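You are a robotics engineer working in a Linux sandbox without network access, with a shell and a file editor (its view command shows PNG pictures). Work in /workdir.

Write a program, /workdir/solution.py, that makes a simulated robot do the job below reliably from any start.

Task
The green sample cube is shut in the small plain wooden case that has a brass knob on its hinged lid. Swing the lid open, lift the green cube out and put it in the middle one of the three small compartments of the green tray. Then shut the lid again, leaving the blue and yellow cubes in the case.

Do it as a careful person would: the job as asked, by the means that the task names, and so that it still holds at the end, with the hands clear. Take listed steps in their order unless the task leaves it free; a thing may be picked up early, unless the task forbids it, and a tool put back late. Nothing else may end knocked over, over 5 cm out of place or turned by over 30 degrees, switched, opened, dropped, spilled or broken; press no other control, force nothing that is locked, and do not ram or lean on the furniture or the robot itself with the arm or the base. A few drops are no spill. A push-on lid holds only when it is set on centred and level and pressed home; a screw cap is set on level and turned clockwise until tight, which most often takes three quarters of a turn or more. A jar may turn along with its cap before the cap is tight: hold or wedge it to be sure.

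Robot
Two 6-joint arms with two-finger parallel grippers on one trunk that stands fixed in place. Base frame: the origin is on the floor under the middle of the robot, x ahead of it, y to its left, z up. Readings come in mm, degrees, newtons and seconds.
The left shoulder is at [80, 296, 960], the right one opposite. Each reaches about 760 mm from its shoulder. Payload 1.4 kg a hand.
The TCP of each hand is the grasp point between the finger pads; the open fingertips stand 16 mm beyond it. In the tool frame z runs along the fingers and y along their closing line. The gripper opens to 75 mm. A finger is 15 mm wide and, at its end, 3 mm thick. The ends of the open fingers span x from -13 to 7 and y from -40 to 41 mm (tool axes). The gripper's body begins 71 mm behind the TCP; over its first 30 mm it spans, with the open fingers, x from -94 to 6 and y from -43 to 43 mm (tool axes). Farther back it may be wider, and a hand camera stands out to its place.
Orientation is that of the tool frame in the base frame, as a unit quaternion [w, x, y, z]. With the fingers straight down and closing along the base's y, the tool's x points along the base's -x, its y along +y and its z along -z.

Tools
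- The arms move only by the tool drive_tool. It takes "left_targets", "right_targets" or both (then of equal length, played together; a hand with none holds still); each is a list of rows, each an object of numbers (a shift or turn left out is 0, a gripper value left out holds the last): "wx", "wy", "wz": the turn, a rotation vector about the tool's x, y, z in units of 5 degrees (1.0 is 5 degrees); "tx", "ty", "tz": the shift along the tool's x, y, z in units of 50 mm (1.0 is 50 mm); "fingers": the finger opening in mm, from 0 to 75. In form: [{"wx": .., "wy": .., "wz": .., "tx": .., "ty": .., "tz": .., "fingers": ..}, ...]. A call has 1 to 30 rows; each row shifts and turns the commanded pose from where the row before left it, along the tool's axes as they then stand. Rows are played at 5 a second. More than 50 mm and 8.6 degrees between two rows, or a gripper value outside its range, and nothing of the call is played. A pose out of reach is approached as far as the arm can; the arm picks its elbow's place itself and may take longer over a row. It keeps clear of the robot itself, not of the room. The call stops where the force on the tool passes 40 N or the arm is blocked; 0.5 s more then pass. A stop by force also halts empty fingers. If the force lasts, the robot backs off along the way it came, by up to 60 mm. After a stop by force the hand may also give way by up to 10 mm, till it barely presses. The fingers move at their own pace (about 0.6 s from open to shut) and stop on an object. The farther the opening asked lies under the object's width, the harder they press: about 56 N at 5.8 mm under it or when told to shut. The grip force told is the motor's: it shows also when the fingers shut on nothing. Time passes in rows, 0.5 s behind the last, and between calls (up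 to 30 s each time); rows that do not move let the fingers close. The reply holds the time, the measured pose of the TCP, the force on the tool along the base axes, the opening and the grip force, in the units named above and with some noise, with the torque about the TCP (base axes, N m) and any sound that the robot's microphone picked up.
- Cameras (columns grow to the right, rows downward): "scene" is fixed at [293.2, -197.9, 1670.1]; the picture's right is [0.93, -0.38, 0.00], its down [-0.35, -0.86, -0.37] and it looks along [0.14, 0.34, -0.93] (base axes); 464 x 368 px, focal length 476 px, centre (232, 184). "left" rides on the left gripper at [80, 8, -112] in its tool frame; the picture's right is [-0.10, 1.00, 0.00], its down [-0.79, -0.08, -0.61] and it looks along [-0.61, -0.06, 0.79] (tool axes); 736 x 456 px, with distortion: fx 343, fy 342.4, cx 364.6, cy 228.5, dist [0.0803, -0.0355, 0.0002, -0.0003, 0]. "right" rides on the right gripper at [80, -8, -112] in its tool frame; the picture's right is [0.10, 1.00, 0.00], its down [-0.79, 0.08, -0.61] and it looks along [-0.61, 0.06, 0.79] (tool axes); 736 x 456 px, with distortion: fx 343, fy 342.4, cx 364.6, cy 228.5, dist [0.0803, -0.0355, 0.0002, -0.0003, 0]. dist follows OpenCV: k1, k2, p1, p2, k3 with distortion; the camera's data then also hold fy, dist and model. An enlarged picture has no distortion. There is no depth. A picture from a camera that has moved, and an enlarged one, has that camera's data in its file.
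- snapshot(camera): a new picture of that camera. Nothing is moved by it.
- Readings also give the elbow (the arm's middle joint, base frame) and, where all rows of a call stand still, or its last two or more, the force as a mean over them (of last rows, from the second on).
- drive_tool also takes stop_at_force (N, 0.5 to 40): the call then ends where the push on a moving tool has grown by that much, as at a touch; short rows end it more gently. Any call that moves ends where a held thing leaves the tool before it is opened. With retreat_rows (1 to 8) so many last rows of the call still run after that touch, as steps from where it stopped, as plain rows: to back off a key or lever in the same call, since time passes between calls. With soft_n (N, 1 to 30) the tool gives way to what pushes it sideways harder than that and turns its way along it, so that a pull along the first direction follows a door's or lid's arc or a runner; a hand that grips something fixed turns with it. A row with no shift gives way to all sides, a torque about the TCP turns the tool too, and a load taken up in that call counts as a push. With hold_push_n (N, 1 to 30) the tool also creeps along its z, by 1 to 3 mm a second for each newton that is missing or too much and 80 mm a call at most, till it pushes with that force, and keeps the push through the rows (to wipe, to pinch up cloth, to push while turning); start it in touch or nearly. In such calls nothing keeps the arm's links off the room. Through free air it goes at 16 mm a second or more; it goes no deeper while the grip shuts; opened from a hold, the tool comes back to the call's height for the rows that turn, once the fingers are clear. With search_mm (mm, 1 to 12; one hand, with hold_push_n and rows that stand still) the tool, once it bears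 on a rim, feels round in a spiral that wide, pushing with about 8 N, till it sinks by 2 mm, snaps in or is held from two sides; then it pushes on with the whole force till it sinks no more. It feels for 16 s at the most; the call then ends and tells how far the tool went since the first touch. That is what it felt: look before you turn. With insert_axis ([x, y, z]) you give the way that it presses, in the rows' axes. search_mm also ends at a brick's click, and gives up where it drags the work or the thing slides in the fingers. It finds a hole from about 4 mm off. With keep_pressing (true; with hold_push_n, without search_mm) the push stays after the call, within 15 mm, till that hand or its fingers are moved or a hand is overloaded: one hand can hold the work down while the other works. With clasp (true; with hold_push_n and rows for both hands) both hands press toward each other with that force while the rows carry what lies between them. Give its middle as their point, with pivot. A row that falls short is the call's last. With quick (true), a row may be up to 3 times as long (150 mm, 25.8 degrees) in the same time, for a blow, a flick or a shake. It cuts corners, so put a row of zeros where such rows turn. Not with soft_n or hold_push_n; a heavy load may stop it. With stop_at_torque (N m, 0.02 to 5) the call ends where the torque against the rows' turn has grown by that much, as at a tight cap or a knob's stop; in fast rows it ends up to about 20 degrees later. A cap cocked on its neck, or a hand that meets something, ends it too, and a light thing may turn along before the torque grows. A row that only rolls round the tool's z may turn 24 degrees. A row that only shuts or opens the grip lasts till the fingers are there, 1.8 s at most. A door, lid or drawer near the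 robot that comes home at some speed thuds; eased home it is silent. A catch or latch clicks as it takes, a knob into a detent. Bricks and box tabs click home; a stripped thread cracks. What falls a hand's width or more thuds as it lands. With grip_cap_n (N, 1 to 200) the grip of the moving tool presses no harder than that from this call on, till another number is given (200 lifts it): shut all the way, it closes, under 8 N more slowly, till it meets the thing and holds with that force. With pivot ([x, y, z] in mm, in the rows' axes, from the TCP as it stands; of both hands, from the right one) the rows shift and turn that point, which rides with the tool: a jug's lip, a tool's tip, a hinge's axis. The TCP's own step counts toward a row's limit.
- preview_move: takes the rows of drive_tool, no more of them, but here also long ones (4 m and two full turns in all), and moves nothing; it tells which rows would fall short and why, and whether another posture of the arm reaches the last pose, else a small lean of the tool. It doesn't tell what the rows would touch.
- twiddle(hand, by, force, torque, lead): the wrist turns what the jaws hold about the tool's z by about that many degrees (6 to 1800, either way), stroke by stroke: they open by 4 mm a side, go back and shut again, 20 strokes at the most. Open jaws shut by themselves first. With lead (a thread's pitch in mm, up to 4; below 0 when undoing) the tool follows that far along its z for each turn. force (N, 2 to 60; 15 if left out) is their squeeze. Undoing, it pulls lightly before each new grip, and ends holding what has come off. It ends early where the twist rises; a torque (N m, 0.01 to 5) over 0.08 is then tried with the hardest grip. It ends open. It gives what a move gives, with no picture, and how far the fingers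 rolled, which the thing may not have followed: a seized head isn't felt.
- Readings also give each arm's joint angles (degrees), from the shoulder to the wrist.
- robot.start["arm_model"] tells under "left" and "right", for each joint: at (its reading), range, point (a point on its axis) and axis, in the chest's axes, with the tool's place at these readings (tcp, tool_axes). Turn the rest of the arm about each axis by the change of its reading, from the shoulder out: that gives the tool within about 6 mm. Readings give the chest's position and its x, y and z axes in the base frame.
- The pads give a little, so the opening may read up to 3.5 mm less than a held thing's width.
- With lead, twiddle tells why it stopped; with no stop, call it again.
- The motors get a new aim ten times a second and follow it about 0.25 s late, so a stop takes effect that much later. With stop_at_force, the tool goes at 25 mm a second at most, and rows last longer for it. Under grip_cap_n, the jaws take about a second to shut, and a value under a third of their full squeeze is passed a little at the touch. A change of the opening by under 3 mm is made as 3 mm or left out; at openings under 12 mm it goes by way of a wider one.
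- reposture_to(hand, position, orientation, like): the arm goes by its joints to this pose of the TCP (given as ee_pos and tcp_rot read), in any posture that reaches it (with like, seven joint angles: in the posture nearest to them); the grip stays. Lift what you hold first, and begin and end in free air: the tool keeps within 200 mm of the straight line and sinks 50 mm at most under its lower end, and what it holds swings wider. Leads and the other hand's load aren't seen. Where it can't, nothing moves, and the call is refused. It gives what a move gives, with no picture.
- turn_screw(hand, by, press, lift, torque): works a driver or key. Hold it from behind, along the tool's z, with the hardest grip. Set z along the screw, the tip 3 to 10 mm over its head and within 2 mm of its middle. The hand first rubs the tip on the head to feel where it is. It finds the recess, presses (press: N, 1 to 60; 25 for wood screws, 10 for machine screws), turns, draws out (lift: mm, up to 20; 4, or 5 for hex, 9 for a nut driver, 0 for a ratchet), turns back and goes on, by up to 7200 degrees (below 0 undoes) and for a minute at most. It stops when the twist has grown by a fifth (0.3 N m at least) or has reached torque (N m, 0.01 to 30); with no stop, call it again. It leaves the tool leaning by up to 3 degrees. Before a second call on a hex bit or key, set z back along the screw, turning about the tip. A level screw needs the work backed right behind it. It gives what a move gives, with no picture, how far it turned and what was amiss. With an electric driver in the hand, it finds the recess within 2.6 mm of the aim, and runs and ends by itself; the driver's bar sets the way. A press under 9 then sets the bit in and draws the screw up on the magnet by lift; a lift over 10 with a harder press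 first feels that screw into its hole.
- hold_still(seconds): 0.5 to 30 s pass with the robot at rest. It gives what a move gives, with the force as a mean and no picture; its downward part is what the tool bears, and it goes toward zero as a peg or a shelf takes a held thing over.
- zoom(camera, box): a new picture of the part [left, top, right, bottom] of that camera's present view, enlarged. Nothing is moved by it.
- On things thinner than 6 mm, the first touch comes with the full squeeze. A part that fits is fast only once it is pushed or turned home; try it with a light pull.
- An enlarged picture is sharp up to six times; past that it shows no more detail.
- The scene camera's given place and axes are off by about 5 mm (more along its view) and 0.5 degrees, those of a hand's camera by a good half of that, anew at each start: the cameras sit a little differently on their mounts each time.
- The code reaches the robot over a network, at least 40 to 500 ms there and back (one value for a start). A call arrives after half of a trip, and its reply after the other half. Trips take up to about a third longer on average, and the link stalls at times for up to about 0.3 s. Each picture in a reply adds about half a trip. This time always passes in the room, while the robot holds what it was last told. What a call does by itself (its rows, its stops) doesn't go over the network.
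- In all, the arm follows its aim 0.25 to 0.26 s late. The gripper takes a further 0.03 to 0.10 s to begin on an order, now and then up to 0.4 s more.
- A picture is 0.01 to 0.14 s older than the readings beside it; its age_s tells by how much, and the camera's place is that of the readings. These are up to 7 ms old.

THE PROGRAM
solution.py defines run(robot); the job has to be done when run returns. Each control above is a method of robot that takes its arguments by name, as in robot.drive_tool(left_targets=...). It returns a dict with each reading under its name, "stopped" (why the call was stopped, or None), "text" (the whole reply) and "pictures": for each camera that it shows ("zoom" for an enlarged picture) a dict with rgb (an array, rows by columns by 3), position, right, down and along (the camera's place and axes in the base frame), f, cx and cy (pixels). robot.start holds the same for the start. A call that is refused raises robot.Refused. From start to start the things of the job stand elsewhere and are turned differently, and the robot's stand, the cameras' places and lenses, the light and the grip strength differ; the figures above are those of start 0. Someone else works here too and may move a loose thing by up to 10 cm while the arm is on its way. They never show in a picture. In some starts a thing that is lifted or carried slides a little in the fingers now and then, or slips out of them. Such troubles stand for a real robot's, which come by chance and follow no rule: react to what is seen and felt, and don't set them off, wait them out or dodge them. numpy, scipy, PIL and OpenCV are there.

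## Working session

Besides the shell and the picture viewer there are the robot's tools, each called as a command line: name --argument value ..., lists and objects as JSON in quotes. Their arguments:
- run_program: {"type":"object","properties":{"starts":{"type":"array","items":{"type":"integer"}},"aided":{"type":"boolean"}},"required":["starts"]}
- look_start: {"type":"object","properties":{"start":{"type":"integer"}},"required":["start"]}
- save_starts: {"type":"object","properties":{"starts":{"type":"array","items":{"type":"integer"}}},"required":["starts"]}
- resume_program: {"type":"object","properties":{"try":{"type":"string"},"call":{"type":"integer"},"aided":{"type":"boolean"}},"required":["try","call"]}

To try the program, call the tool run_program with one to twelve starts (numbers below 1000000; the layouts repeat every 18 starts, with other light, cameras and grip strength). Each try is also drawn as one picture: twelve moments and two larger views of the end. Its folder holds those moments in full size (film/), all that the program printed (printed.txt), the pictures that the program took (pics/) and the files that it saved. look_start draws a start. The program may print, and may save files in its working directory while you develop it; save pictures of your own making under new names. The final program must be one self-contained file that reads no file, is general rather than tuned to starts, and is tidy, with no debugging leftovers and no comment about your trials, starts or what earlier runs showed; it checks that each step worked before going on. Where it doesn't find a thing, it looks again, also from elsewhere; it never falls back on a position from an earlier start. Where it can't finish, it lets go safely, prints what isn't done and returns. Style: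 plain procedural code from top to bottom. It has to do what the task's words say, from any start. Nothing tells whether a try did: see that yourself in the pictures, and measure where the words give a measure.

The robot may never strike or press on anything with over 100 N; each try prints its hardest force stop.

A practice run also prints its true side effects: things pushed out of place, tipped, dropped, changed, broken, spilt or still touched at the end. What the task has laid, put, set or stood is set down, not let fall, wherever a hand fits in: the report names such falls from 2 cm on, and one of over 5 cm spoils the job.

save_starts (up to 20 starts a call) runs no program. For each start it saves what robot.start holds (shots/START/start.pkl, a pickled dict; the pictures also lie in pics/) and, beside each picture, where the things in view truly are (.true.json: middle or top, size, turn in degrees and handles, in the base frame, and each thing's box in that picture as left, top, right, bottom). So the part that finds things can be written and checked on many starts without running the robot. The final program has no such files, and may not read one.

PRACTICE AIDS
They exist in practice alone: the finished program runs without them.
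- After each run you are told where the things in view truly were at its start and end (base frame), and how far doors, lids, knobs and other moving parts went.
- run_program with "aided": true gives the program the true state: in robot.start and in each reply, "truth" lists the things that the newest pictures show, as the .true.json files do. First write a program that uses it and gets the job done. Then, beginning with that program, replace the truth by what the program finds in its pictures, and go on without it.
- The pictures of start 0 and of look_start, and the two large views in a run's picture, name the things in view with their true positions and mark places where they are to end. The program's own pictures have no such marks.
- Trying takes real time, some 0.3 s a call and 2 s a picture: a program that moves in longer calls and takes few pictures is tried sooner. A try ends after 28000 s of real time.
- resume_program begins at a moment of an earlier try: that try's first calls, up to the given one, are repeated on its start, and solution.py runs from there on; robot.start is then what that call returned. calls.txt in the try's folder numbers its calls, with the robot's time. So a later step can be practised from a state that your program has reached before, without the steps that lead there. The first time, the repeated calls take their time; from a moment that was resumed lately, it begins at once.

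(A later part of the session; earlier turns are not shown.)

```bash
cd /workdir; wc -l dev/main.py dev/harness.py; cat -n dev/main.py | sed -n 1,420p
```

```text
  957 dev/main.py
   55 dev/harness.py
 1012 total
     1	"""Open the wooden case, put its green cube in the tray's middle small compartment, shut the case.
     2	
     3	The scene camera tells where the things are. Close to a thing, its outline in the hand camera
     4	corrects the arm's readings. After every step the scene is surveyed again, and the next step is
     5	chosen by what is seen. Poses are 4 x 4 matrices; lengths are in mm and angles in degrees.
     6	"""
     7	import itertools
     8	from types import SimpleNamespace
     9	
    10	import cv2
    11	import numpy as np
    12	from scipy.ndimage import gaussian_filter1d, map_coordinates
    13	from scipy.spatial.transform import Rotation
    14	
    15	# ---------------------------------------------------------------- geometry
    16	
    17	
    18	def rigid(rotation, position=(0, 0, 0)):
    19	    pose = np.eye(4)
    20	    pose[:3, :3], pose[:3, 3] = rotation, position
    21	    return pose
    22	
    23	
    24	def shift(x, y, z):
    25	    return rigid(np.eye(3), (x, y, z))
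    26	
    27	
    28	def turn(axis, angle):
    29	    return rigid(Rotation.from_euler(axis, angle, degrees=True).as_matrix())
    30	
    31	
    32	def spin(vector):
    33	    return Rotation.from_rotvec(vector, degrees=True).as_matrix()
    34	
    35	
    36	def spin_of(pose):
    37	    return Rotation.from_matrix(pose[:3, :3]).as_rotvec(degrees=True)
    38	
    39	
    40	def between(a, b):
    41	    """Pose b as seen from pose a."""
    42	    return np.linalg.inv(a) @ b
    43	
    44	
    45	def apply(pose, points):
    46	    return np.asarray(points, float) @ pose[:3, :3].T + pose[:3, 3]
    47	
    48	
    49	def distance(a, b):
    50	    return np.linalg.norm(a[:3, 3] - b[:3, 3])
    51	
    52	
    53	def yaw_of(pose):
    54	    return np.degrees(np.arctan2(pose[1, 0] - pose[0, 1], pose[0, 0] + pose[1, 1]))
    55	
    56	
    57	def levelled(pose):
    58	    return shift(*pose[:3, 3]) @ turn("z", yaw_of(pose))
    59	
    60	
    61	def pointing(heading, tilt):
    62	    """Fingers down, then tilted forward toward the heading; they close level, across it."""
    63	    return turn("z", heading) @ turn("y", 180 - tilt)
    64	
    65	
    66	def in_steps(poses, step, angle=6):
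    67	    """The way through the poses in short steps, without the first pose."""
    68	    way = []
    69	    for a, b in zip(poses, poses[1:]):
    70	        change = between(a, b)
    71	        vector = spin_of(change)
    72	        count = int(max(distance(a, b) / step, np.linalg.norm(vector) / angle)) + 1
    73	        for part in np.arange(1, count + 1) / count:
    74	            way.append(a @ rigid(spin(vector * part), change[:3, 3] * part))
    75	    return way
    76	
    77	
    78	def box(*spans):
    79	    return np.array(list(itertools.product(*spans)), float)
    80	
    81	
    82	def rounded(half_x, half_y, radius, z):
    83	    arc = np.radians(np.linspace(0, 90, 5))
    84	    corner = np.column_stack([half_x - radius * (1 - np.cos(arc)),
    85	                              half_y - radius * (1 - np.sin(arc)), np.full(5, z)])
    86	    return np.vstack([corner * sign for sign in box((-1, 1), (-1, 1), (1,))])
    87	
    88	
    89	# ---------------------------------------------------------------- shapes
    90	
    91	# The case: origin in the middle of its foot, x along the hinge, y toward the knob.
    92	CASE = box((-75, 75), (-58, 58), (0, 48))
    93	CASE_WALLS = [box((-75, -67), (-58, 58), (0, 48)), box((67, 75), (-58, 58), (0, 48)),
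    94	              box((-75, 75), (-58, -50), (0, 48)), box((-75, 75), (50, 58), (0, 48))]
    95	HINGE = shift(0, -59.5, 48)
    96	LID = box((-75, 75), (1.5, 117.5), (0, 8))
    97	KNOB = shift(0, 101.5, 22)
    98	KNOB_BOX = box((-9, 9), (92.5, 110.5), (8, 26))
    99	LID_OPEN = 105
   100	
   101	# The tray: origin in the middle of its foot, the small compartments toward -x.
   102	TRAY = np.vstack([rounded(120, 150, 16.5, 33.8), rounded(120, 150, 16.5, 31.7),
   103	                  rounded(110.5, 140, 11, 0)])
   104	TRAY_WALLS = [box((-120, -110), (-150, 150), (0, 35)), box((110, 120), (-150, 150), (0, 35)),
   105	              box((-120, 120), (-150, -140), (0, 35)), box((-120, 120), (140, 150), (0, 35)),
   106	              box((-37, -33), (-140, 140), (0, 31)), box((40, 44), (-140, 140), (0, 31)),
   107	              box((-110, -35), (-49, -45), (0, 31)), box((-110, -35), (45, 49), (0, 31))]
   108	COMPARTMENT = shift(-73, 0, 4)
   109	COMPARTMENT_HALF = (37, 45)
   110	
   111	CUBE = box((-15, 15), (-15, 15), (-15, 15))
   112	
   113	# Sections of a finger in the tool frame: z, least x, greatest x, thickness.
   114	FINGER = np.array([(14.8, -3.2, 5.8, 2.7), (8, -11.7, 6.7, 3), (-15, -28, 7.6, 6.6),
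   115	                   (-45, -52, 8, 14), (-71, -94, 8, 22)])
   116	PALM = box((-94, 8), (-50, 50), (-101, -71))
   117	# Balls (x, y, z, radius) that cover the palm, the wrist, the camera and its stalk.
   118	HAND_BALLS = np.array([(x, y, -88, 18) for x in (-78, -44, -10) for y in (-34, 0, 34)]
   119	                      + [(-44, 0, -130, 45), (-44, 0, -170, 50), (25, 0, -125, 14),
   120	                         (50, 0, -125, 14), (88, 0, -122, 26)], float)
   121	
   122	KNOB_FORCE, CUBE_FORCE = 15, 30
   123	JOINTS = [0, 1, 3, 4, 5, 6]
   124	JOINT_SLACK = np.array([0.2, 0.6, 0.15, 0.2, 0.25, 0.3])
   125	
   126	
   127	def lid_pose(angle):
   128	    return HINGE @ turn("x", angle)
   129	
   130	
   131	def shape_of(name, angle=0):
   132	    """A thing as convex parts, each given by its corners."""
   133	    if name == "case":
   134	        return [CASE, apply(lid_pose(angle), LID)]
   135	    return [TRAY] if name == "tray" else [CUBE]
   136	
   137	
   138	def finger_parts(opening, sections):
   139	    return [np.array([(x, side * (opening / 2 + y), z) for z, low, high, thickness in sections
   140	                      for x in (low, high) for y in (0, thickness)]) for side in (1, -1)]
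   141	
   142	
   143	# ---------------------------------------------------------------- pictures
   144	
   145	
   146	def colour_ratios(rgb):
   147	    smooth = cv2.GaussianBlur(rgb.astype(np.float32), (0, 0), 0.8) + 4
   148	    return smooth, np.log(smooth[..., 0] / smooth[..., 1]), np.log(smooth[..., 2] / smooth[..., 1])
   149	
   150	
   151	def colour_cast(picture):
   152	    """The camera's tint, taken from the bright table top."""
   153	    smooth, red, blue = colour_ratios(picture["rgb"])
   154	    bright = smooth[..., 1] > np.percentile(smooth[..., 1], 70)
   155	    return np.median(red[bright]), np.median(blue[bright]) + 0.13
   156	
   157	
   158	def make_view(picture, cast):
   159	    """A picture without distortion, its camera, and a map of each colour that matters."""
   160	    rgb = np.ascontiguousarray(picture["rgb"])
   161	    height, width = rgb.shape[:2]
   162	    lens = np.array([[picture["f"], 0, picture["cx"] - 0.5],
   163	                     [0, picture.get("fy", picture["f"]), picture["cy"] - 0.5], [0, 0, 1]])
   164	    hidden = np.zeros((height, width), np.uint8)
   165	    if picture.get("dist") is not None:
   166	        u, v = cv2.initUndistortRectifyMap(lens, np.array(picture["dist"], float), None, lens,
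   167	                                           (width, height), cv2.CV_32FC1)
   168	        rgb = cv2.remap(rgb, u, v, cv2.INTER_LINEAR, borderMode=cv2.BORDER_REPLICATE)
   169	        hidden[(u < 0) | (v < 0) | (u > width - 1) | (v > height - 1)] = 1
   170	    smooth, red, blue = colour_ratios(rgb)
   171	    red, blue = red - cast[0], blue - cast[1]
   172	    not_blue = np.clip((0.05 - blue) / 0.12, 0, 1)
   173	    maps = {"case": np.clip(red / 0.18, 0, 1) * np.clip((0.8 - red) / 0.2, 0, 1),
   174	            "tray": np.clip(-red / 0.25, 0, 1) * not_blue,
   175	            "cube": np.clip((np.minimum(blue, -0.1) - red - 0.1) / 0.4, 0, 1) * not_blue,
   176	            "finger": np.clip(2 * np.minimum(red, 0) - 1.5 * np.log(smooth.mean(axis=2) / 160), 0, 3)}
   177	    axes = np.column_stack([picture["right"], picture["down"], picture["along"]])
   178	    pose = rigid(Rotation.from_matrix(axes).as_matrix(), picture["position"])
   179	    return SimpleNamespace(rgb=smooth, blue=blue, maps=maps, hidden=hidden, lens=lens, pose=pose,
   180	                           sway=0.4)
   181	
   182	
   183	def project(view, points):
   184	    rays = apply(np.linalg.inv(view.pose), points) @ view.lens.T
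   185	    return rays[..., :2] / np.maximum(rays[..., 2:], 1)
   186	
   187	
   188	def sample(image, pixels, outside=0):
   189	    return map_coordinates(image, [pixels[..., 1], pixels[..., 0]], order=1, cval=outside,
   190	                           mode="constant" if outside else "nearest")
   191	
   192	
   193	def is_hidden(view, pixels):
   194	    return sample(view.hidden, pixels, outside=1) > 0
   195	
   196	
   197	def silhouette(view, parts, pose):
   198	    mask = np.zeros_like(view.hidden)
   199	    for part in parts:
   200	        pixels = np.clip(project(view, apply(pose, part)), -5000, 5000)
   201	        cv2.fillConvexPoly(mask, cv2.convexHull(np.int32(pixels * 8)), 1, shift=3)
   202	    return mask
   203	
   204	
   205	def hide(view, parts, pose):
   206	    view.hidden |= cv2.dilate(silhouette(view, parts, pose), np.ones((7, 7), np.uint8))
   207	
   208	
   209	def outline(view, parts, pose):
   210	    """Points on a shape's visible outline, as weights of its corners, and their outward normals."""
   211	    corners = np.vstack(parts)
   212	    pixels = project(view, apply(pose, corners)).astype(np.float32)
   213	    firsts = np.cumsum([0] + [len(part) for part in parts])
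   214	    hulls = [a + cv2.convexHull(pixels[a:b], returnPoints=False)[:, 0]
   215	             for a, b in zip(firsts, firsts[1:])]
   216	    weights, normals = [], []
   217	    for hull in hulls:
   218	        others = [pixels[other] for other in hulls if other is not hull]
   219	        for a, b in zip(hull, np.roll(hull, -1)):
   220	            edge = pixels[b] - pixels[a]
   221	            length = np.linalg.norm(edge)
   222	            count = int(min(length / 5 + 0.7, 60))
   223	            for part in (np.arange(count) + 0.5) / max(count, 1):
   224	                weight = np.zeros(len(corners))
   225	                weight[a], weight[b] = 1 - part, part
   226	                normal = np.array([edge[1], -edge[0]]) / length
   227	                beside = tuple(map(float, pixels[a] + part * edge + 1.5 * normal))
   228	                if all(cv2.pointPolygonTest(other, beside, False) < 0 for other in others):
   229	                    weights.append(weight)
   230	                    normals.append(normal)
   231	    weights, normals = np.reshape(weights, (-1, len(corners))), np.reshape(normals, (-1, 2))
   232	    pixels = project(view, apply(pose, weights @ corners))
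   233	    seen = ~is_hidden(view, pixels - 3 * normals) & ~is_hidden(view, pixels + 3 * normals)
   234	    return weights[seen], normals[seen]
   235	
   236	
   237	def edge_offsets(view, colour, pixels, normals, reach):
   238	    """How far along each normal the colour ends, and whether it does."""
   239	    offsets = np.arange(-reach - 3, reach + 3.1, 0.5)
   240	    lines = pixels[:, None] + offsets[:, None] * normals[:, None]
   241	    fall = -gaussian_filter1d(sample(view.maps[colour], lines), 2, axis=1, order=1)
   242	    fall *= (np.abs(offsets) <= reach) & ~is_hidden(view, lines)
   243	    best = np.argmax(fall * (1 - 0.5 * (offsets / reach) ** 2), axis=1)
   244	    contrast = sum(gaussian_filter1d(sample(view.rgb[..., c], lines), 1.5, axis=1, order=1) ** 2
   245	                   for c in range(3))
   246	    weight = contrast ** 2 * np.exp(-(offsets - offsets[best, None]) ** 2) + 1e-12
   247	    return weight @ offsets / weight.sum(axis=1), fall[np.arange(len(best)), best] > 0.04
   248	
   249	
   250	def fit(view, colour, shape, pose, spread, angle=0, reach=30):
   251	    """Lay a shape's outline on the edges of its colour.
   252	
   253	    spread tells how unsure the pose is: three shifts and three turns in its own axes, then the
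   254	    lid's angle. The result holds the pose, that angle, and the count and share of the outline's
   255	    points that met an edge.
   256	    """
   257	    def placed(x):
   258	        return shape(angle + x[6]), pose @ rigid(spin(x[3:6]), x[:3])
   259	
   260	    def pixels_at(x, weights):
   261	        parts, there = placed(x)
   262	        return project(view, apply(there, weights @ np.vstack(parts)))
   263	
   264	    x, prior, met = np.zeros(7), 1 / np.square(spread, dtype=float), np.zeros(1, bool)
   265	    for span in [r for r in (45, 30, 30, 20, 20, 12, 12, 8, 5, 3, 3) if r <= reach]:
   266	        weights, normals = outline(view, *placed(x))
   267	        if len(weights) < 8:
   268	            met = np.zeros(1, bool)
   269	            break
   270	        pixels = pixels_at(x, weights)
   271	        offsets, found = edge_offsets(view, colour, pixels, normals, span)
   272	        slopes = np.column_stack([((pixels_at(x + 0.01 * unit, weights) - pixels) * normals).sum(axis=1)
   273	                                  for unit in np.eye(7)]) / 0.01
   274	        step = np.zeros(7)
   275	        for scale in (span, span / 2, span / 4, span / 4):
   276	            trust = found / (1 + ((offsets - slopes @ step) / scale) ** 2) ** 2 / (0.37 * span) ** 2
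   277	            step = np.linalg.solve(slopes.T @ (trust[:, None] * slopes) + np.diag(prior),
   278	                                   slopes.T @ (trust * offsets) - prior * x)
   279	        x += step
   280	        met = found & (np.abs(offsets - slopes @ step) < 1.5)
   281	    return SimpleNamespace(pose=placed(x)[1], angle=angle + x[6], count=met.sum(), share=met.mean())
   282	
   283	
   284	# ---------------------------------------------------------------- finding things
   285	
   286	
   287	def fit_thing(view, name, pose, angle=0, doubt=15, reach=30):
   288	    """Fit a thing that stands level near this pose; doubt is how far off it may be."""
   289	    spread = [doubt] * 3 + [view.sway, view.sway, 6, 4]
   290	    if name == "cube":
   291	        spread = [doubt, doubt, min(doubt, 5), 0.7, 0.7, 15, 1]
   292	    return fit(view, name, lambda lid: shape_of(name, lid), pose, spread, angle, reach)
   293	
   294	
   295	def is_good(found, name):
   296	    return found.share > 0.65 and found.count >= (10 if name == "cube" else 30)
   297	
   298	
   299	def blobs(view, name, least):
   300	    """The largest patches of a thing's colour, with their holes filled."""
   301	    mask = np.uint8((view.maps[name] > 0.5) & (view.hidden == 0))
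   302	    mask = cv2.morphologyEx(mask, cv2.MORPH_OPEN, np.ones((3, 3), np.uint8))
   303	    contours = cv2.findContours(mask, cv2.RETR_EXTERNAL, cv2.CHAIN_APPROX_SIMPLE)[0]
   304	    return [cv2.drawContours(np.zeros_like(mask), [contour], 0, 1, cv2.FILLED)
   305	            for contour in sorted(contours, key=cv2.contourArea, reverse=True)[:5]
   306	            if cv2.contourArea(contour) >= least]
   307	
   308	
   309	def lay_over(view, parts, yaw, blob, height):
   310	    """Put a shape where it covers the blob. Without a height, its size tells how far it is."""
   311	    def middle_and_area(mask):
   312	        moments = cv2.moments(mask, True)
   313	        return np.array([moments["m10"], moments["m01"]]) / max(moments["m00"], 1), moments["m00"]
   314	
   315	    middle, area = middle_and_area(blob)
   316	    aim, depth, eye = middle.copy(), 700.0, view.pose[:3, 3]
   317	    for _ in range(5):
   318	        ray = view.pose[:3, :3] @ np.linalg.solve(view.lens, [*aim, 1])
   319	        if height is not None:
   320	            depth = (height - eye[2]) / min(ray[2], -0.05)
   321	        pose = shift(*(eye + depth * ray)) @ turn("z", yaw)
   322	        mask = silhouette(view, parts, pose) & (1 - view.hidden)
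   323	        own_middle, own_area = middle_and_area(mask)
   324	        if own_area == 0:
   325	            return 0, pose
   326	        aim += middle - own_middle
   327	        depth *= np.sqrt(own_area / area)
   328	    return (mask & blob).sum() / (mask | blob).sum(), pose
   329	
   330	
   331	def search(view, name, table):
   332	    """Everything in the picture that has the thing's colour and shape, the best match first."""
   333	    height = None if table is None else table + (18 if name == "cube" else 0)
   334	    guesses = [(yaw, 0) for yaw in range(0, 90 if name == "cube" else 180, 15)]
   335	    if name == "case":
   336	        guesses += [(yaw, LID_OPEN) for yaw in range(0, 360, 15)]
   337	    results = []
   338	    for blob in blobs(view, name, 40 if name == "cube" else 800):
   339	        laid = [(*lay_over(view, shape_of(name, angle), yaw, blob, height), angle)
   340	                for yaw, angle in guesses]
   341	        for overlap, pose, angle in sorted(laid, key=lambda guess: -guess[0])[:4]:
   342	            if overlap > 0.5:
   343	                reach = max(8, 0.2 * np.sqrt(blob.sum()))
   344	                found = fit_thing(view, name, pose, angle, 15 if table else 40, reach)
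   345	                results.append(found)
   346	    return sorted([found for found in results if is_good(found, name)], key=lambda f: -f.share)
   347	
   348	
   349	def front_mark(view, name, pose):
   350	    """How clearly the knob, or the tray's short dividers, show where this pose puts them."""
   351	    if name == "case":
   352	        grid = box(np.arange(-10, 11), np.arange(-10, 11), (0,))
   353	        pixels = project(view, apply(pose @ HINGE @ KNOB, grid))
   354	        if is_hidden(view, pixels).mean() > 0.3:
   355	            return 0
   356	        lid = project(view, apply(pose @ shift(0, 0, 56), grid * 3))
   357	        return np.median(sample(view.blue, lid)) - np.percentile(sample(view.blue, pixels), 15) - 0.12
   358	    marks = []
   359	    for y in (-47, 47):
   360	        grid = box(np.arange(-95, -50, 3), y + np.arange(-12, 13), (26,)).reshape(-1, 25, 3)
   361	        pixels = project(view, apply(pose, grid))
   362	        if is_hidden(view, pixels).mean() < 0.1:
   363	            profile = np.log(sample(view.rgb[..., 0], pixels)).mean(axis=0)
   364	            marks.append(np.ptp(profile - np.linspace(profile[0], profile[-1], 25)) - 0.12)
   365	    return np.mean(marks) if marks else 0
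   366	
   367	
   368	def face_forward(view, name, found, before):
   369	    """Settle which way round a symmetric outline stands. False if that can't be told."""
   370	    if name == "cube" or found.angle > 20:
   371	        return True
   372	    other = found.pose @ turn("z", 180)
   373	    if before is not None:
   374	        vote = 90 - abs(yaw_of(between(before, found.pose)))
   375	    else:
   376	        vote = front_mark(view, name, found.pose) - front_mark(view, name, other)
   377	    if vote < 0:
   378	        found.pose = other
   379	    return abs(vote) > 0.05
   380	
   381	
   382	def inside(job, name, pose):
   383	    """Whether a place lies within the walls of the case or the tray."""
   384	    if name not in job.things:
   385	        return False
   386	    place = between(job.things[name], pose)[:2, 3]
   387	    return np.all(np.abs(place) < shape_of(name)[0].max(axis=0)[:2] - 8)
   388	
   389	
   390	def is_inlay(job, view, found):
   391	    """A green square with wood all round it, outside the case, is no cube."""
   392	    ring = silhouette(view, [CUBE * (1.7, 1.7, 1)], found.pose) > silhouette(view, [CUBE * 1.2], found.pose)
   393	    return not inside(job, "case", found.pose) and (view.maps["case"][ring] > 0.5).mean() > 0.4
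   394	
   395	
   396	def discover(job, view, name):
   397	    """Search a whole picture for a thing; the best fit, or None."""
   398	    for found in search(view, name, job.table):
   399	        if name == "cube" and is_inlay(job, view, found):
   400	            continue
   401	        if face_forward(view, name, found, job.known.get(name)):
   402	            return found
   403	    return None
   404	
   405	
   406	def note(job, name, found):
   407	    job.things[name] = job.known[name] = levelled(found.pose)
   408	    if name == "case":
   409	        job.lid = found.angle
   410	        if job.table is None:
   411	            job.table = found.pose[2, 3]
   412	
   413	
   414	def scene_view(job, whole=None, points=None):
   415	    """A picture from the scene camera; given a whole one, an enlargement round the points."""
   416	    if whole is None:
   417	        return make_view(job.robot.snapshot(camera="scene")["pictures"]["scene"], job.casts["scene"])
   418	    pixels = project(whole, points)
   419	    size = np.array(whole.hidden.shape[::-1])
   420	    half = size * min(0.5, max(np.max((np.ptp(pixels, axis=0) / 2 + 10) / size), 0.1))
```

```bash
cd /workdir; cat -n dev/main.py | sed -n 420,900p
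```

```text
   420	    half = size * min(0.5, max(np.max((np.ptp(pixels, axis=0) / 2 + 10) / size), 0.1))
   421	    middle = np.clip((pixels.min(axis=0) + pixels.max(axis=0)) / 2, half, size - half)
   422	    corners = [int(value) for value in (*(middle - half), *(middle + half))]
   423	    return make_view(job.robot.zoom(camera="scene", box=corners)["pictures"]["zoom"], job.casts["scene"])
   424	
   425	
   426	def find_in_scene(job, whole, name):
   427	    for rough in search(whole, name, job.table)[:4]:
   428	        view = scene_view(job, whole, apply(rough.pose, np.vstack(shape_of(name, rough.angle))))
   429	        found = fit_thing(view, name, rough.pose, rough.angle, reach=12)
   430	        if not is_good(found, name) or (name == "cube" and is_inlay(job, view, found)):
   431	            continue
   432	        if face_forward(view, name, found, job.known.get(name)):
   433	            note(job, name, found)
   434	            return True
   435	    return False
   436	
   437	
   438	# ---------------------------------------------------------------- the arms
   439	
   440	
   441	def make_arm(start, side):
   442	    """An arm's chain of joints, its commanded pose, and what corrects its readings."""
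   443	    model = start["arm_model"][side]
   444	    chest = rigid(np.transpose(start["chest axes"]), start["chest position"])
   445	    axes = np.array(model["axis"])[JOINTS] @ chest[:3, :3].T
   446	    tool = rigid(Rotation.from_matrix(np.transpose(model["tool_axes"])).as_matrix(), model["tcp"])
   447	    arm = SimpleNamespace(side=side, zero=np.array(model["at"])[JOINTS], tool=chest @ tool,
   448	                          limits=np.array(model["range"])[JOINTS],
   449	                          points=apply(chest, np.array(model["point"])[JOINTS]),
   450	                          axes=axes / np.linalg.norm(axes, axis=1, keepdims=True),
   451	                          twist=np.eye(3), offset=np.zeros(3), eye=None, held=None)
   452	    read_arm(arm, start)
   453	    arm.command = arm.reading
   454	    return arm
   455	
   456	
   457	def read_arm(arm, reply):
   458	    w, x, y, z = reply[arm.side + "_tcp_rot"]
   459	    arm.reading = rigid(Rotation.from_quat([x, y, z, w]).as_matrix(), reply[arm.side + "_ee_pos"])
   460	    arm.angles = np.array(reply[arm.side + "_joint angles"])[JOINTS]
   461	    arm.opening = reply[arm.side + "_opening"]
   462	
   463	
   464	def hand_pose(arm):
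   465	    return rigid(arm.twist @ arm.reading[:3, :3], arm.reading[:3, 3] + arm.offset)
   466	
   467	
   468	def as_reading(arm, pose):
   469	    return rigid(arm.twist.T @ pose[:3, :3], pose[:3, 3] - arm.offset)
   470	
   471	
   472	def forward(arm, angles):
   473	    """The tool's pose at these joint angles, and how it moves with each joint."""
   474	    chain, axes, points = np.eye(4), [], []
   475	    for axis, point, rotation in zip(arm.axes, arm.points, spin(arm.axes * (angles - arm.zero)[:, None])):
   476	        axes.append(chain[:3, :3] @ axis)
   477	        points.append(apply(chain, point))
   478	        chain = chain @ rigid(rotation, point - rotation @ point)
   479	    pose = chain @ arm.tool
   480	    return pose, np.vstack([np.radians(np.cross(axes, pose[:3, 3] - points).T), 3 * np.transpose(axes)])
   481	
   482	
   483	def inverse(arm, reading, angles):
   484	    """Joint angles that give this reading, sought from the given ones; None if out of reach."""
   485	    for _ in range(25):
   486	        pose, slopes = forward(arm, angles)
   487	        error = np.append(reading[:3, 3] - pose[:3, 3], 3 * spin_of(reading[:3, :3] @ pose[:3, :3].T))
   488	        if np.linalg.norm(error) < 0.1:
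   489	            return angles
   490	        step = np.linalg.solve(slopes.T @ slopes + 0.02 * np.eye(6), slopes.T @ error)
   491	        angles = np.clip(angles + step * min(1, 25 / np.abs(step).max()), *arm.limits.T)
   492	    return None
   493	
   494	
   495	def joint_room(arm, poses):
   496	    """How far the joints stay from their stops, and the elbow from straight, over these poses."""
   497	    room, angles = 90, np.array([30, 40, 90, 30, 90, 0.0])
   498	    for pose in poses:
   499	        angles = inverse(arm, as_reading(arm, pose), angles)
   500	        if angles is None:
   501	            return -1
   502	        room = min(room, *(angles - arm.limits[:, 0]), *(arm.limits[:, 1] - angles), angles[2] - 28)
   503	    return room
   504	
   505	
   506	def drive(job, arm, rows, **options):
   507	    reply = job.robot.drive_tool(**{arm.side + "_targets": rows}, **options)
   508	    for each in job.arms.values():
   509	        read_arm(each, reply)
   510	    return not reply["stopped"]
   511	
   512	
   513	def move(job, arm, poses, step=30):
   514	    """Take the hand through these poses. Each joint is led ahead by its friction's slack."""
   515	    way = [as_reading(arm, pose) for pose in in_steps([hand_pose(arm)] + poses, step)]
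   516	    for first in range(0, len(way), 30):
   517	        angles = inverse(arm, arm.reading, arm.angles)
   518	        commanded = inverse(arm, arm.command, arm.angles)
   519	        lead = np.zeros(6) if angles is None or commanded is None else commanded - angles
   520	        low = np.clip(lead, -2.5 * JOINT_SLACK, -JOINT_SLACK)
   521	        high = np.clip(lead, JOINT_SLACK, 2.5 * JOINT_SLACK)
   522	        rows, command, angles = [], arm.command, arm.angles if angles is None else angles
   523	        for reading in way[first:first + 30]:
   524	            before, angles = angles, inverse(arm, reading, angles)
   525	            if angles is None:
   526	                return False
   527	            lead = np.clip(lead + 2 * (angles - before), low, high)
   528	            for pose in in_steps([command, forward(arm, angles + lead)[0]], 48, 8.4):
   529	                change, command = between(command, pose), pose
   530	                values = [*(change[:3, 3] / 50), *(spin_of(change) / 5)]
   531	                rows.append(dict(zip(("tx", "ty", "tz", "wx", "wy", "wz"), map(float, values))))
   532	        played = all(drive(job, arm, rows[i:i + 30]) for i in range(0, len(rows), 30))
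   533	        if not played or distance(arm.reading, command) > 30:
   534	            arm.command = arm.reading
   535	            return False
   536	        arm.command = command
   537	    return True
   538	
   539	
   540	def settle(job, arm, pose, within=2):
   541	    """Go to a pose slowly and correct until the hand rests there, or a few tries are spent."""
   542	    for _ in range(5):
   543	        if distance(hand_pose(arm), pose) < within:
   544	            break
   545	        if not move(job, arm, [pose], step=8):
   546	            return False
   547	    return distance(hand_pose(arm), pose) < within + 4
   548	
   549	
   550	def set_fingers(job, arm, opening, **options):
   551	    drive(job, arm, [{"fingers": opening}], **options)
   552	
   553	
   554	# ---------------------------------------------------------------- keeping clear
   555	
   556	
   557	def hand_balls(opening, held):
   558	    """Balls that cover the fingers' edges, the rest of the hand and what it holds."""
   559	    heights = np.array([14, 10, 6, 2, -2, -7, -12, -18, -25, -33, -42, -52, -62])
   560	    low, high, thickness = (np.interp(-heights, -FINGER[:, 0], FINGER[:, i]) for i in (1, 2, 3))
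   561	    radius = thickness / 2
   562	    balls = [np.column_stack([low + radius + part * (high - low - thickness),
   563	                              side * (opening / 2 + radius), heights, radius])
   564	             for side in (1, -1) for part in (0, 0.33, 0.67, 1)]
   565	    if held is not None:
   566	        centres = apply(held, box(*[(-10, 0, 10)] * 3))
   567	        balls.append(np.column_stack([centres, np.full(len(centres), 6)]))
   568	    return np.vstack(balls + [HAND_BALLS])
   569	
   570	
   571	def clearance(job, poses, opening, held=None):
   572	    """The least gap between the hand, at any of these poses, and the table, case and tray."""
   573	    balls = hand_balls(opening, held)
   574	    centres = np.array([apply(pose, balls[:, :3]) for pose in poses])
   575	    blocks = []
   576	    if "case" in job.things:
   577	        case = job.things["case"]
   578	        blocks += [(case, wall) for wall in CASE_WALLS + [CASE * (1, 1, 0.1)]]
   579	        blocks += [(case @ lid_pose(job.lid), part) for part in (LID, KNOB_BOX)]
   580	    if "tray" in job.things:
   581	        blocks += [(job.things["tray"], wall) for wall in TRAY_WALLS]
   582	    least = np.inf
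   583	    if job.table is not None:
   584	        least = np.min(centres[..., 2] - balls[:, 3]) - job.table + 10
   585	    for pose, corners in blocks:
   586	        beyond = np.abs(apply(np.linalg.inv(pose), centres) - corners.mean(axis=0)) - np.ptp(corners, axis=0) / 2
   587	        gaps = np.linalg.norm(np.maximum(beyond, 0), axis=-1) + np.minimum(beyond.max(axis=-1), 0)
   588	        least = min(least, np.min(gaps - balls[:, 3]))
   589	    return least
   590	
   591	
   592	def travel(job, arm, goal, step=30):
   593	    """Go to a pose by the shortest low way that keeps clear of the things."""
   594	    here = hand_pose(arm)
   595	    routes = [[goal]]
   596	    for back, rise in itertools.product((0, 50, 100, 140, 180), (0, 40, 80, 130)):
   597	        aside = shift(-back, 0, rise)
   598	        routes += [[aside @ here, goal], [aside @ goal, goal], [aside @ here, aside @ goal, goal]]
   599	
   600	    def cost(route):
   601	        return (sum(map(distance, [here] + route, route)) + 3 * max(pose[2, 3] for pose in route))
   602	
   603	    ends = [clearance(job, [pose], arm.opening, arm.held) for pose in (here, goal)]
   604	    for margin in (30, 15, 6):
   605	        for route in sorted(routes, key=cost):
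   606	            way = in_steps([here] + route, 12)
   607	            needed = [min(margin, ends[0] - 2 + distance(pose, here) / 6, ends[1] - 2 + distance(pose, goal) / 6)
   608	                      for pose in way]
   609	            if (all(clearance(job, [pose], arm.opening, arm.held) > gap for pose, gap in zip(way, needed))
   610	                    and joint_room(arm, way[2::3] + [goal]) > 2):
   611	                return move(job, arm, route, step)
   612	    return False
   613	
   614	
   615	def beside_shoulder(arm, ahead, outward, heading=0, tilt=10):
   616	    """A pose high over the table, placed from the arm's shoulder."""
   617	    x, y, z = arm.points[0]
   618	    return shift(x + ahead, y + np.sign(y) * outward, z + 90) @ pointing(np.sign(y) * heading, tilt)
   619	
   620	
   621	def park(job, arm):
   622	    """Take a hand out of the other's way and out of the scene camera's view."""
   623	    goal = beside_shoulder(arm, 210, 170)
   624	    if distance(hand_pose(arm), goal) > 40 and not travel(job, arm, goal, 40):
   625	        move(job, arm, [hand_pose(arm) @ shift(0, 0, -60)], 15)
   626	        travel(job, arm, goal, 40)
   627	
   628	
   629	# ---------------------------------------------------------------- looking with a hand
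   630	
   631	
   632	def hand_view(job, arm, picture=None):
   633	    """A picture from the hand's camera. The open fingertips in it show where the camera sits."""
   634	    if picture is None:
   635	        picture = job.robot.snapshot(camera=arm.side)["pictures"][arm.side]
   636	    view = make_view(picture, job.casts[arm.side])
   637	    if arm.eye is None and arm.opening > 74:
   638	        tips = fit(view, "finger", lambda _: finger_parts(arm.opening, FINGER[:3]), arm.reading,
   639	                   [5, 5, 5, 0.01, 0.01, 0.01, 1])
   640	        if tips.count >= 45:
   641	            arm.eye = between(tips.pose, view.pose)
   642	    hand = hand_pose(arm)
   643	    view.pose = hand @ (between(arm.reading, view.pose) if arm.eye is None else arm.eye)
   644	    view.sway = 3
   645	    for i in range(len(FINGER) - 1):
   646	        hide(view, finger_parts(arm.opening, FINGER[i:i + 2]), hand)
   647	    hide(view, [PALM], hand)
   648	    if arm.held is not None:
   649	        found = fit(view, "cube", lambda _: [CUBE], hand @ arm.held, [5, 0.5, 5, 1, 10, 1, 1])
   650	        if is_good(found, "cube"):
   651	            arm.held = between(hand, found.pose)
   652	        hide(view, [CUBE * 1.1], hand @ arm.held)
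   653	    return view
   654	
   655	
   656	def register(job, arm, view, name, found):
   657	    """Use a thing seen by a hand. Tells whether it was where it was thought to be.
   658	
   659	    If so, the small difference is the arm's error and corrects its readings. If not, the thing
   660	    has moved; only its standing level then tells something about the arm.
   661	    """
   662	    hand, before = hand_pose(arm), job.things.get(name)
   663	    upright = levelled(found.pose)
   664	    same = before is not None and abs(yaw_of(between(before, upright))) < (15 if name == "cube" else 8)
   665	    if same and name != "cube":
   666	        upright = rigid(before[:3, :3], upright[:3, 3])
   667	    about = shift(*hand[:3, 3])
   668	    change = about @ rigid(upright[:3, :3] @ found.pose[:3, :3].T) @ np.linalg.inv(about)
   669	    if name == "cube":
   670	        change = np.eye(4)
   671	    seen = change @ found.pose
   672	    same = same and distance(seen, before) < 22
   673	    if same:
   674	        change = shift(*(before[:3, 3] - seen[:3, 3])) @ change
   675	    hand, view.pose, found.pose = change @ hand, change @ view.pose, change @ found.pose
   676	    arm.twist, arm.offset = hand[:3, :3] @ arm.reading[:3, :3].T, hand[:3, 3] - arm.reading[:3, 3]
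   677	    note(job, name, found)
   678	    return same
   679	
   680	
   681	def sight(job, arm, view, name):
   682	    """Find a thing in a hand's picture: 'there' (as expected), 'moved' or 'unseen'."""
   683	    found = None
   684	    if name in job.things:
   685	        angle = job.lid if name == "case" else 0
   686	        tries = [fit_thing(view, name, job.things[name], angle, doubt, reach)
   687	                 for doubt, reach in ((6, 20), (15, 45))]
   688	        found = max(tries, key=lambda each: each.share)
   689	    if found is None or not is_good(found, name):
   690	        found = discover(job, view, name)
   691	    if found is None:
   692	        return "unseen"
   693	    return "there" if register(job, arm, view, name, found) else "moved"
   694	
   695	
   696	def check(job, arm, name):
   697	    """Look with the hand; whether the thing is where the plan has it."""
   698	    view = hand_view(job, arm)
   699	    if name == "cube":
   700	        for holder in ("case", "tray"):
   701	            if inside(job, holder, job.things["cube"]) and sight(job, arm, view, holder) == "moved":
   702	                return False
   703	    return sight(job, arm, view, name) == "there"
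   704	
   705	
   706	def scan(job, name):
   707	    """Look for a thing with the hands' cameras, from one place after another."""
   708	    for ahead, outward, heading in ((300, -150, 0), (330, -250, -30), (250, -120, -60), (300, 50, 10)):
   709	        for arm in job.arms.values():
   710	            set_fingers(job, arm, 75)
   711	            seen = (travel(job, arm, beside_shoulder(arm, ahead, outward, heading, 20), 40)
   712	                    and sight(job, arm, hand_view(job, arm), name) != "unseen")
   713	            park(job, arm)
   714	            if seen:
   715	                return True
   716	    return False
   717	
   718	
   719	def survey(job):
   720	    """With the hands out of the way, find the case, its lid's angle, the tray and the cube."""
   721	    for arm in job.arms.values():
   722	        park(job, arm)
   723	    whole = scene_view(job)
   724	    for name in ("case", "tray"):
   725	        if not find_in_scene(job, whole, name):
   726	            job.things.pop(name, None)
   727	            if not scan(job, name):
   728	                raise RuntimeError("the %s was not found" % name)
   729	    job.things.pop("cube", None)
   730	    if (job.lid > 20 or job.cube_out) and not find_in_scene(job, whole, "cube"):
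   731	        if job.lid > 20 or job.cube_out == "placed":
   732	            scan(job, "cube")
   733	
   734	
   735	# ---------------------------------------------------------------- the lid
   736	
   737	
   738	def knob_grip(job, plan, angle):
   739	    """The hand on the knob at this angle of the lid.
   740	
   741	    The knob's round head swivels between the pads, so the hand turns less than the lid does.
   742	    """
   743	    tilt = 45 + (plan.tilt - 45) * angle / LID_OPEN
   744	    return job.things["case"] @ lid_pose(angle) @ KNOB @ pointing(plan.heading, tilt) @ shift(2, 0, -6)
   745	
   746	
   747	def off_knob(job, plan, angle, back):
   748	    """The hand drawn back from the knob, and a little off the lid."""
   749	    normal = (job.things["case"] @ lid_pose(angle))[:3, 2]
   750	    return shift(*(12 * normal)) @ knob_grip(job, plan, angle) @ shift(0, 0, -back)
   751	
   752	
   753	def plan_swing(job):
   754	    """The hand, and its way of holding the knob, that leave the joints most room over the arc."""
   755	    best, best_score = None, -np.inf
   756	    for arm, heading, tilt in itertools.product(job.arms.values(), range(-180, 180, 15), (60, 66, 72, 78)):
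   757	        plan = SimpleNamespace(arm=arm, heading=heading, tilt=tilt)
   758	        if knob_grip(job, plan, 0)[0, 2] < 0.3:
   759	            continue
   760	        poses = [off_knob(job, plan, 0, 110)] + [knob_grip(job, plan, a) for a in (0, 35, 70, LID_OPEN)]
   761	        room = joint_room(arm, poses + [off_knob(job, plan, LID_OPEN, 110)])
   762	        score = min(room, 22) - 0.3 * tilt - 0.02 * abs(heading + 30)
   763	        if room > 3 and score > best_score:
   764	            best, best_score = plan, score
   765	    if best is None:
   766	        raise RuntimeError("no hand can follow the lid's arc")
   767	    return best
   768	
   769	
   770	def take_knob(job, plan):
   771	    arm = plan.arm
   772	    set_fingers(job, arm, 75)
   773	    if not (travel(job, arm, off_knob(job, plan, job.lid, 110)) and check(job, arm, "case")):
   774	        return False
   775	    set_fingers(job, arm, 46)
   776	    if not (move(job, arm, [off_knob(job, plan, job.lid, 35)], 15) and check(job, arm, "case")):
   777	        return False
   778	    for _ in range(3):
   779	        if not (settle(job, arm, knob_grip(job, plan, job.lid)) and check(job, arm, "case")):
   780	            return False
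   781	        if distance(hand_pose(arm), knob_grip(job, plan, job.lid)) < 3:
   782	            break
   783	    set_fingers(job, arm, 0, grip_cap_n=KNOB_FORCE)
   784	    return 12 < arm.opening < 22
   785	
   786	
   787	def follow_arc(job, plan, end):
   788	    """Carry the knob to this angle, slowly at the last; whether it was held all the way."""
   789	    sense = np.sign(end - job.lid)
   790	    angles = [*np.arange(job.lid + 3 * sense, end - 9 * sense, 3 * sense), *(end - sense * np.arange(7.5, -1, -1.5))]
   791	    for leg in np.array_split(angles, 3):
   792	        if not move(job, plan.arm, [knob_grip(job, plan, angle) for angle in leg], 10) or plan.arm.opening < 6:
   793	            return False
   794	        job.lid = leg[-1]
   795	    return True
   796	
   797	
   798	def swing_lid(job, open_it):
   799	    """Swing the lid open or shut by its knob, let go and draw back."""
   800	    plan = plan_swing(job)
   801	    arm = plan.arm
   802	    if take_knob(job, plan):
   803	        end = LID_OPEN - 3 if open_it else -1
   804	        if follow_arc(job, plan, end):
   805	            settle(job, arm, knob_grip(job, plan, end), 3)
   806	        elif arm.opening > 6:
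   807	            follow_arc(job, plan, -1)
   808	    set_fingers(job, arm, 46)
   809	    here, normal = hand_pose(arm), (job.things["case"] @ lid_pose(job.lid))[:3, 2]
   810	    move(job, arm, [shift(*(14 * normal)) @ here @ shift(0, 0, -8), shift(*(25 * normal)) @ here @ shift(0, 0, -70)], 12)
   811	    job.lid = LID_OPEN if job.lid > 85 else 0
   812	
   813	
   814	# ---------------------------------------------------------------- the cube
   815	
   816	
   817	def cube_grip(heading, tilt):
   818	    """The hand on the upper part of the cube, seen from the cube's middle."""
   819	    return turn("z", heading) @ shift(-4, 0, 7) @ pointing(0, tilt)
   820	
   821	
   822	def raised(pose, height):
   823	    return shift(0, 0, height) @ pose
   824	
   825	
   826	def set_down_pose(floor, heading, tilt, held):
   827	    """The hand's pose that stands the held cube on this spot."""
   828	    facing = pointing(yaw_of(floor) + heading, tilt)
   829	    corners = apply(facing @ held, CUBE)
   830	    foot = [*corners.mean(axis=0)[:2], corners[:, 2].min()]
   831	    return shift(*(floor[:3, 3] - foot)) @ facing
   832	
   833	
   834	def rate(job, arm, pose, opening, held=None):
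   835	    """How comfortably the hand comes straight down to this pose; None if it can't."""
   836	    room = joint_room(arm, [raised(pose, 70), pose])
   837	    if room < 4:
   838	        return None
   839	    gap = clearance(job, [raised(pose, height) for height in (0, 8, 16, 30, 50)], opening, held)
   840	    return min(gap, 9) + 0.4 * min(room, 18) if gap > 0 else None
   841	
   842	
   843	def plan_set_down(job, arm, floor, tilt, held):
   844	    """The best (rating, heading) for setting the cube down on this spot, or None."""
   845	    options = [(rate(job, arm, set_down_pose(floor, heading, tilt, held), 40), heading)
   846	               for heading in np.arange(-90, 91, 10) - yaw_of(floor)]
   847	    return max([option for option in options if option[0] is not None], default=None)
   848	
   849	
   850	def plan_carry(job, floor, arms):
   851	    """A hand and a grip that serve both for taking the cube and for setting it on this spot."""
   852	    best, best_score = None, -np.inf
   853	    for arm, tilt in itertools.product(arms, range(10, 55, 5)):
   854	        picks = [(rate(job, arm, job.things["cube"] @ cube_grip(heading, tilt), opening), opening, heading)
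   855	                 for heading in (0, 90, 180, 270) for opening in (54, 42)]
   856	        picks = [(rating + 0.2 * opening, opening, heading) for rating, opening, heading in picks if rating]
   857	        down = picks and plan_set_down(job, arm, floor, tilt, np.linalg.inv(cube_grip(0, tilt)))
   858	        if down and max(picks)[0] + down[0] - 0.1 * tilt > best_score:
   859	            rating, opening, heading = max(picks)
   860	            best = SimpleNamespace(arm=arm, tilt=tilt, opening=opening, grip=cube_grip(heading, tilt))
   861	            best_score = rating + down[0] - 0.1 * tilt
   862	    return best
   863	
   864	
   865	def holds_cube(arm):
   866	    return 24 < arm.opening < 36
   867	
   868	
   869	def take_cube(job, plan):
   870	    arm = plan.arm
   871	    set_fingers(job, arm, 75)
   872	    far = raised(job.things["cube"] @ plan.grip, 70) @ shift(0, 0, -70)
   873	    if not (travel(job, arm, far) and check(job, arm, "cube")):
   874	        return False
   875	    set_fingers(job, arm, plan.opening)
   876	    if not (travel(job, arm, raised(job.things["cube"] @ plan.grip, 50), 15) and check(job, arm, "cube")):
   877	        return False
   878	    grip = job.things["cube"] @ plan.grip
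   879	    if settle(job, arm, raised(grip, 28), 3) and settle(job, arm, grip, 2.5):
   880	        set_fingers(job, arm, 0, grip_cap_n=CUBE_FORCE)
   881	    if holds_cube(arm):
   882	        arm.held = between(hand_pose(arm), job.things["cube"])
   883	        arm.held[1, 3] = 0
   884	        job.cube_out = "taken"
   885	    else:
   886	        set_fingers(job, arm, plan.opening)
   887	    move(job, arm, [raised(grip, 62)], 10)
   888	    return arm.held is not None and holds_cube(arm)
   889	
   890	
   891	def put_cube(job, plan, name, spot):
   892	    """Stand the held cube on a spot that is given in the frame of the case or the tray."""
   893	    arm = plan.arm
   894	    for _ in range(4):
   895	        floor = job.things[name] @ spot
   896	        down = plan_set_down(job, arm, floor, plan.tilt, arm.held)
   897	        if down is None:
   898	            return False
   899	        above = raised(set_down_pose(floor, down[1], plan.tilt, arm.held), 55)
   900	        if not (travel(job, arm, above, 20) and holds_cube(arm)):
```

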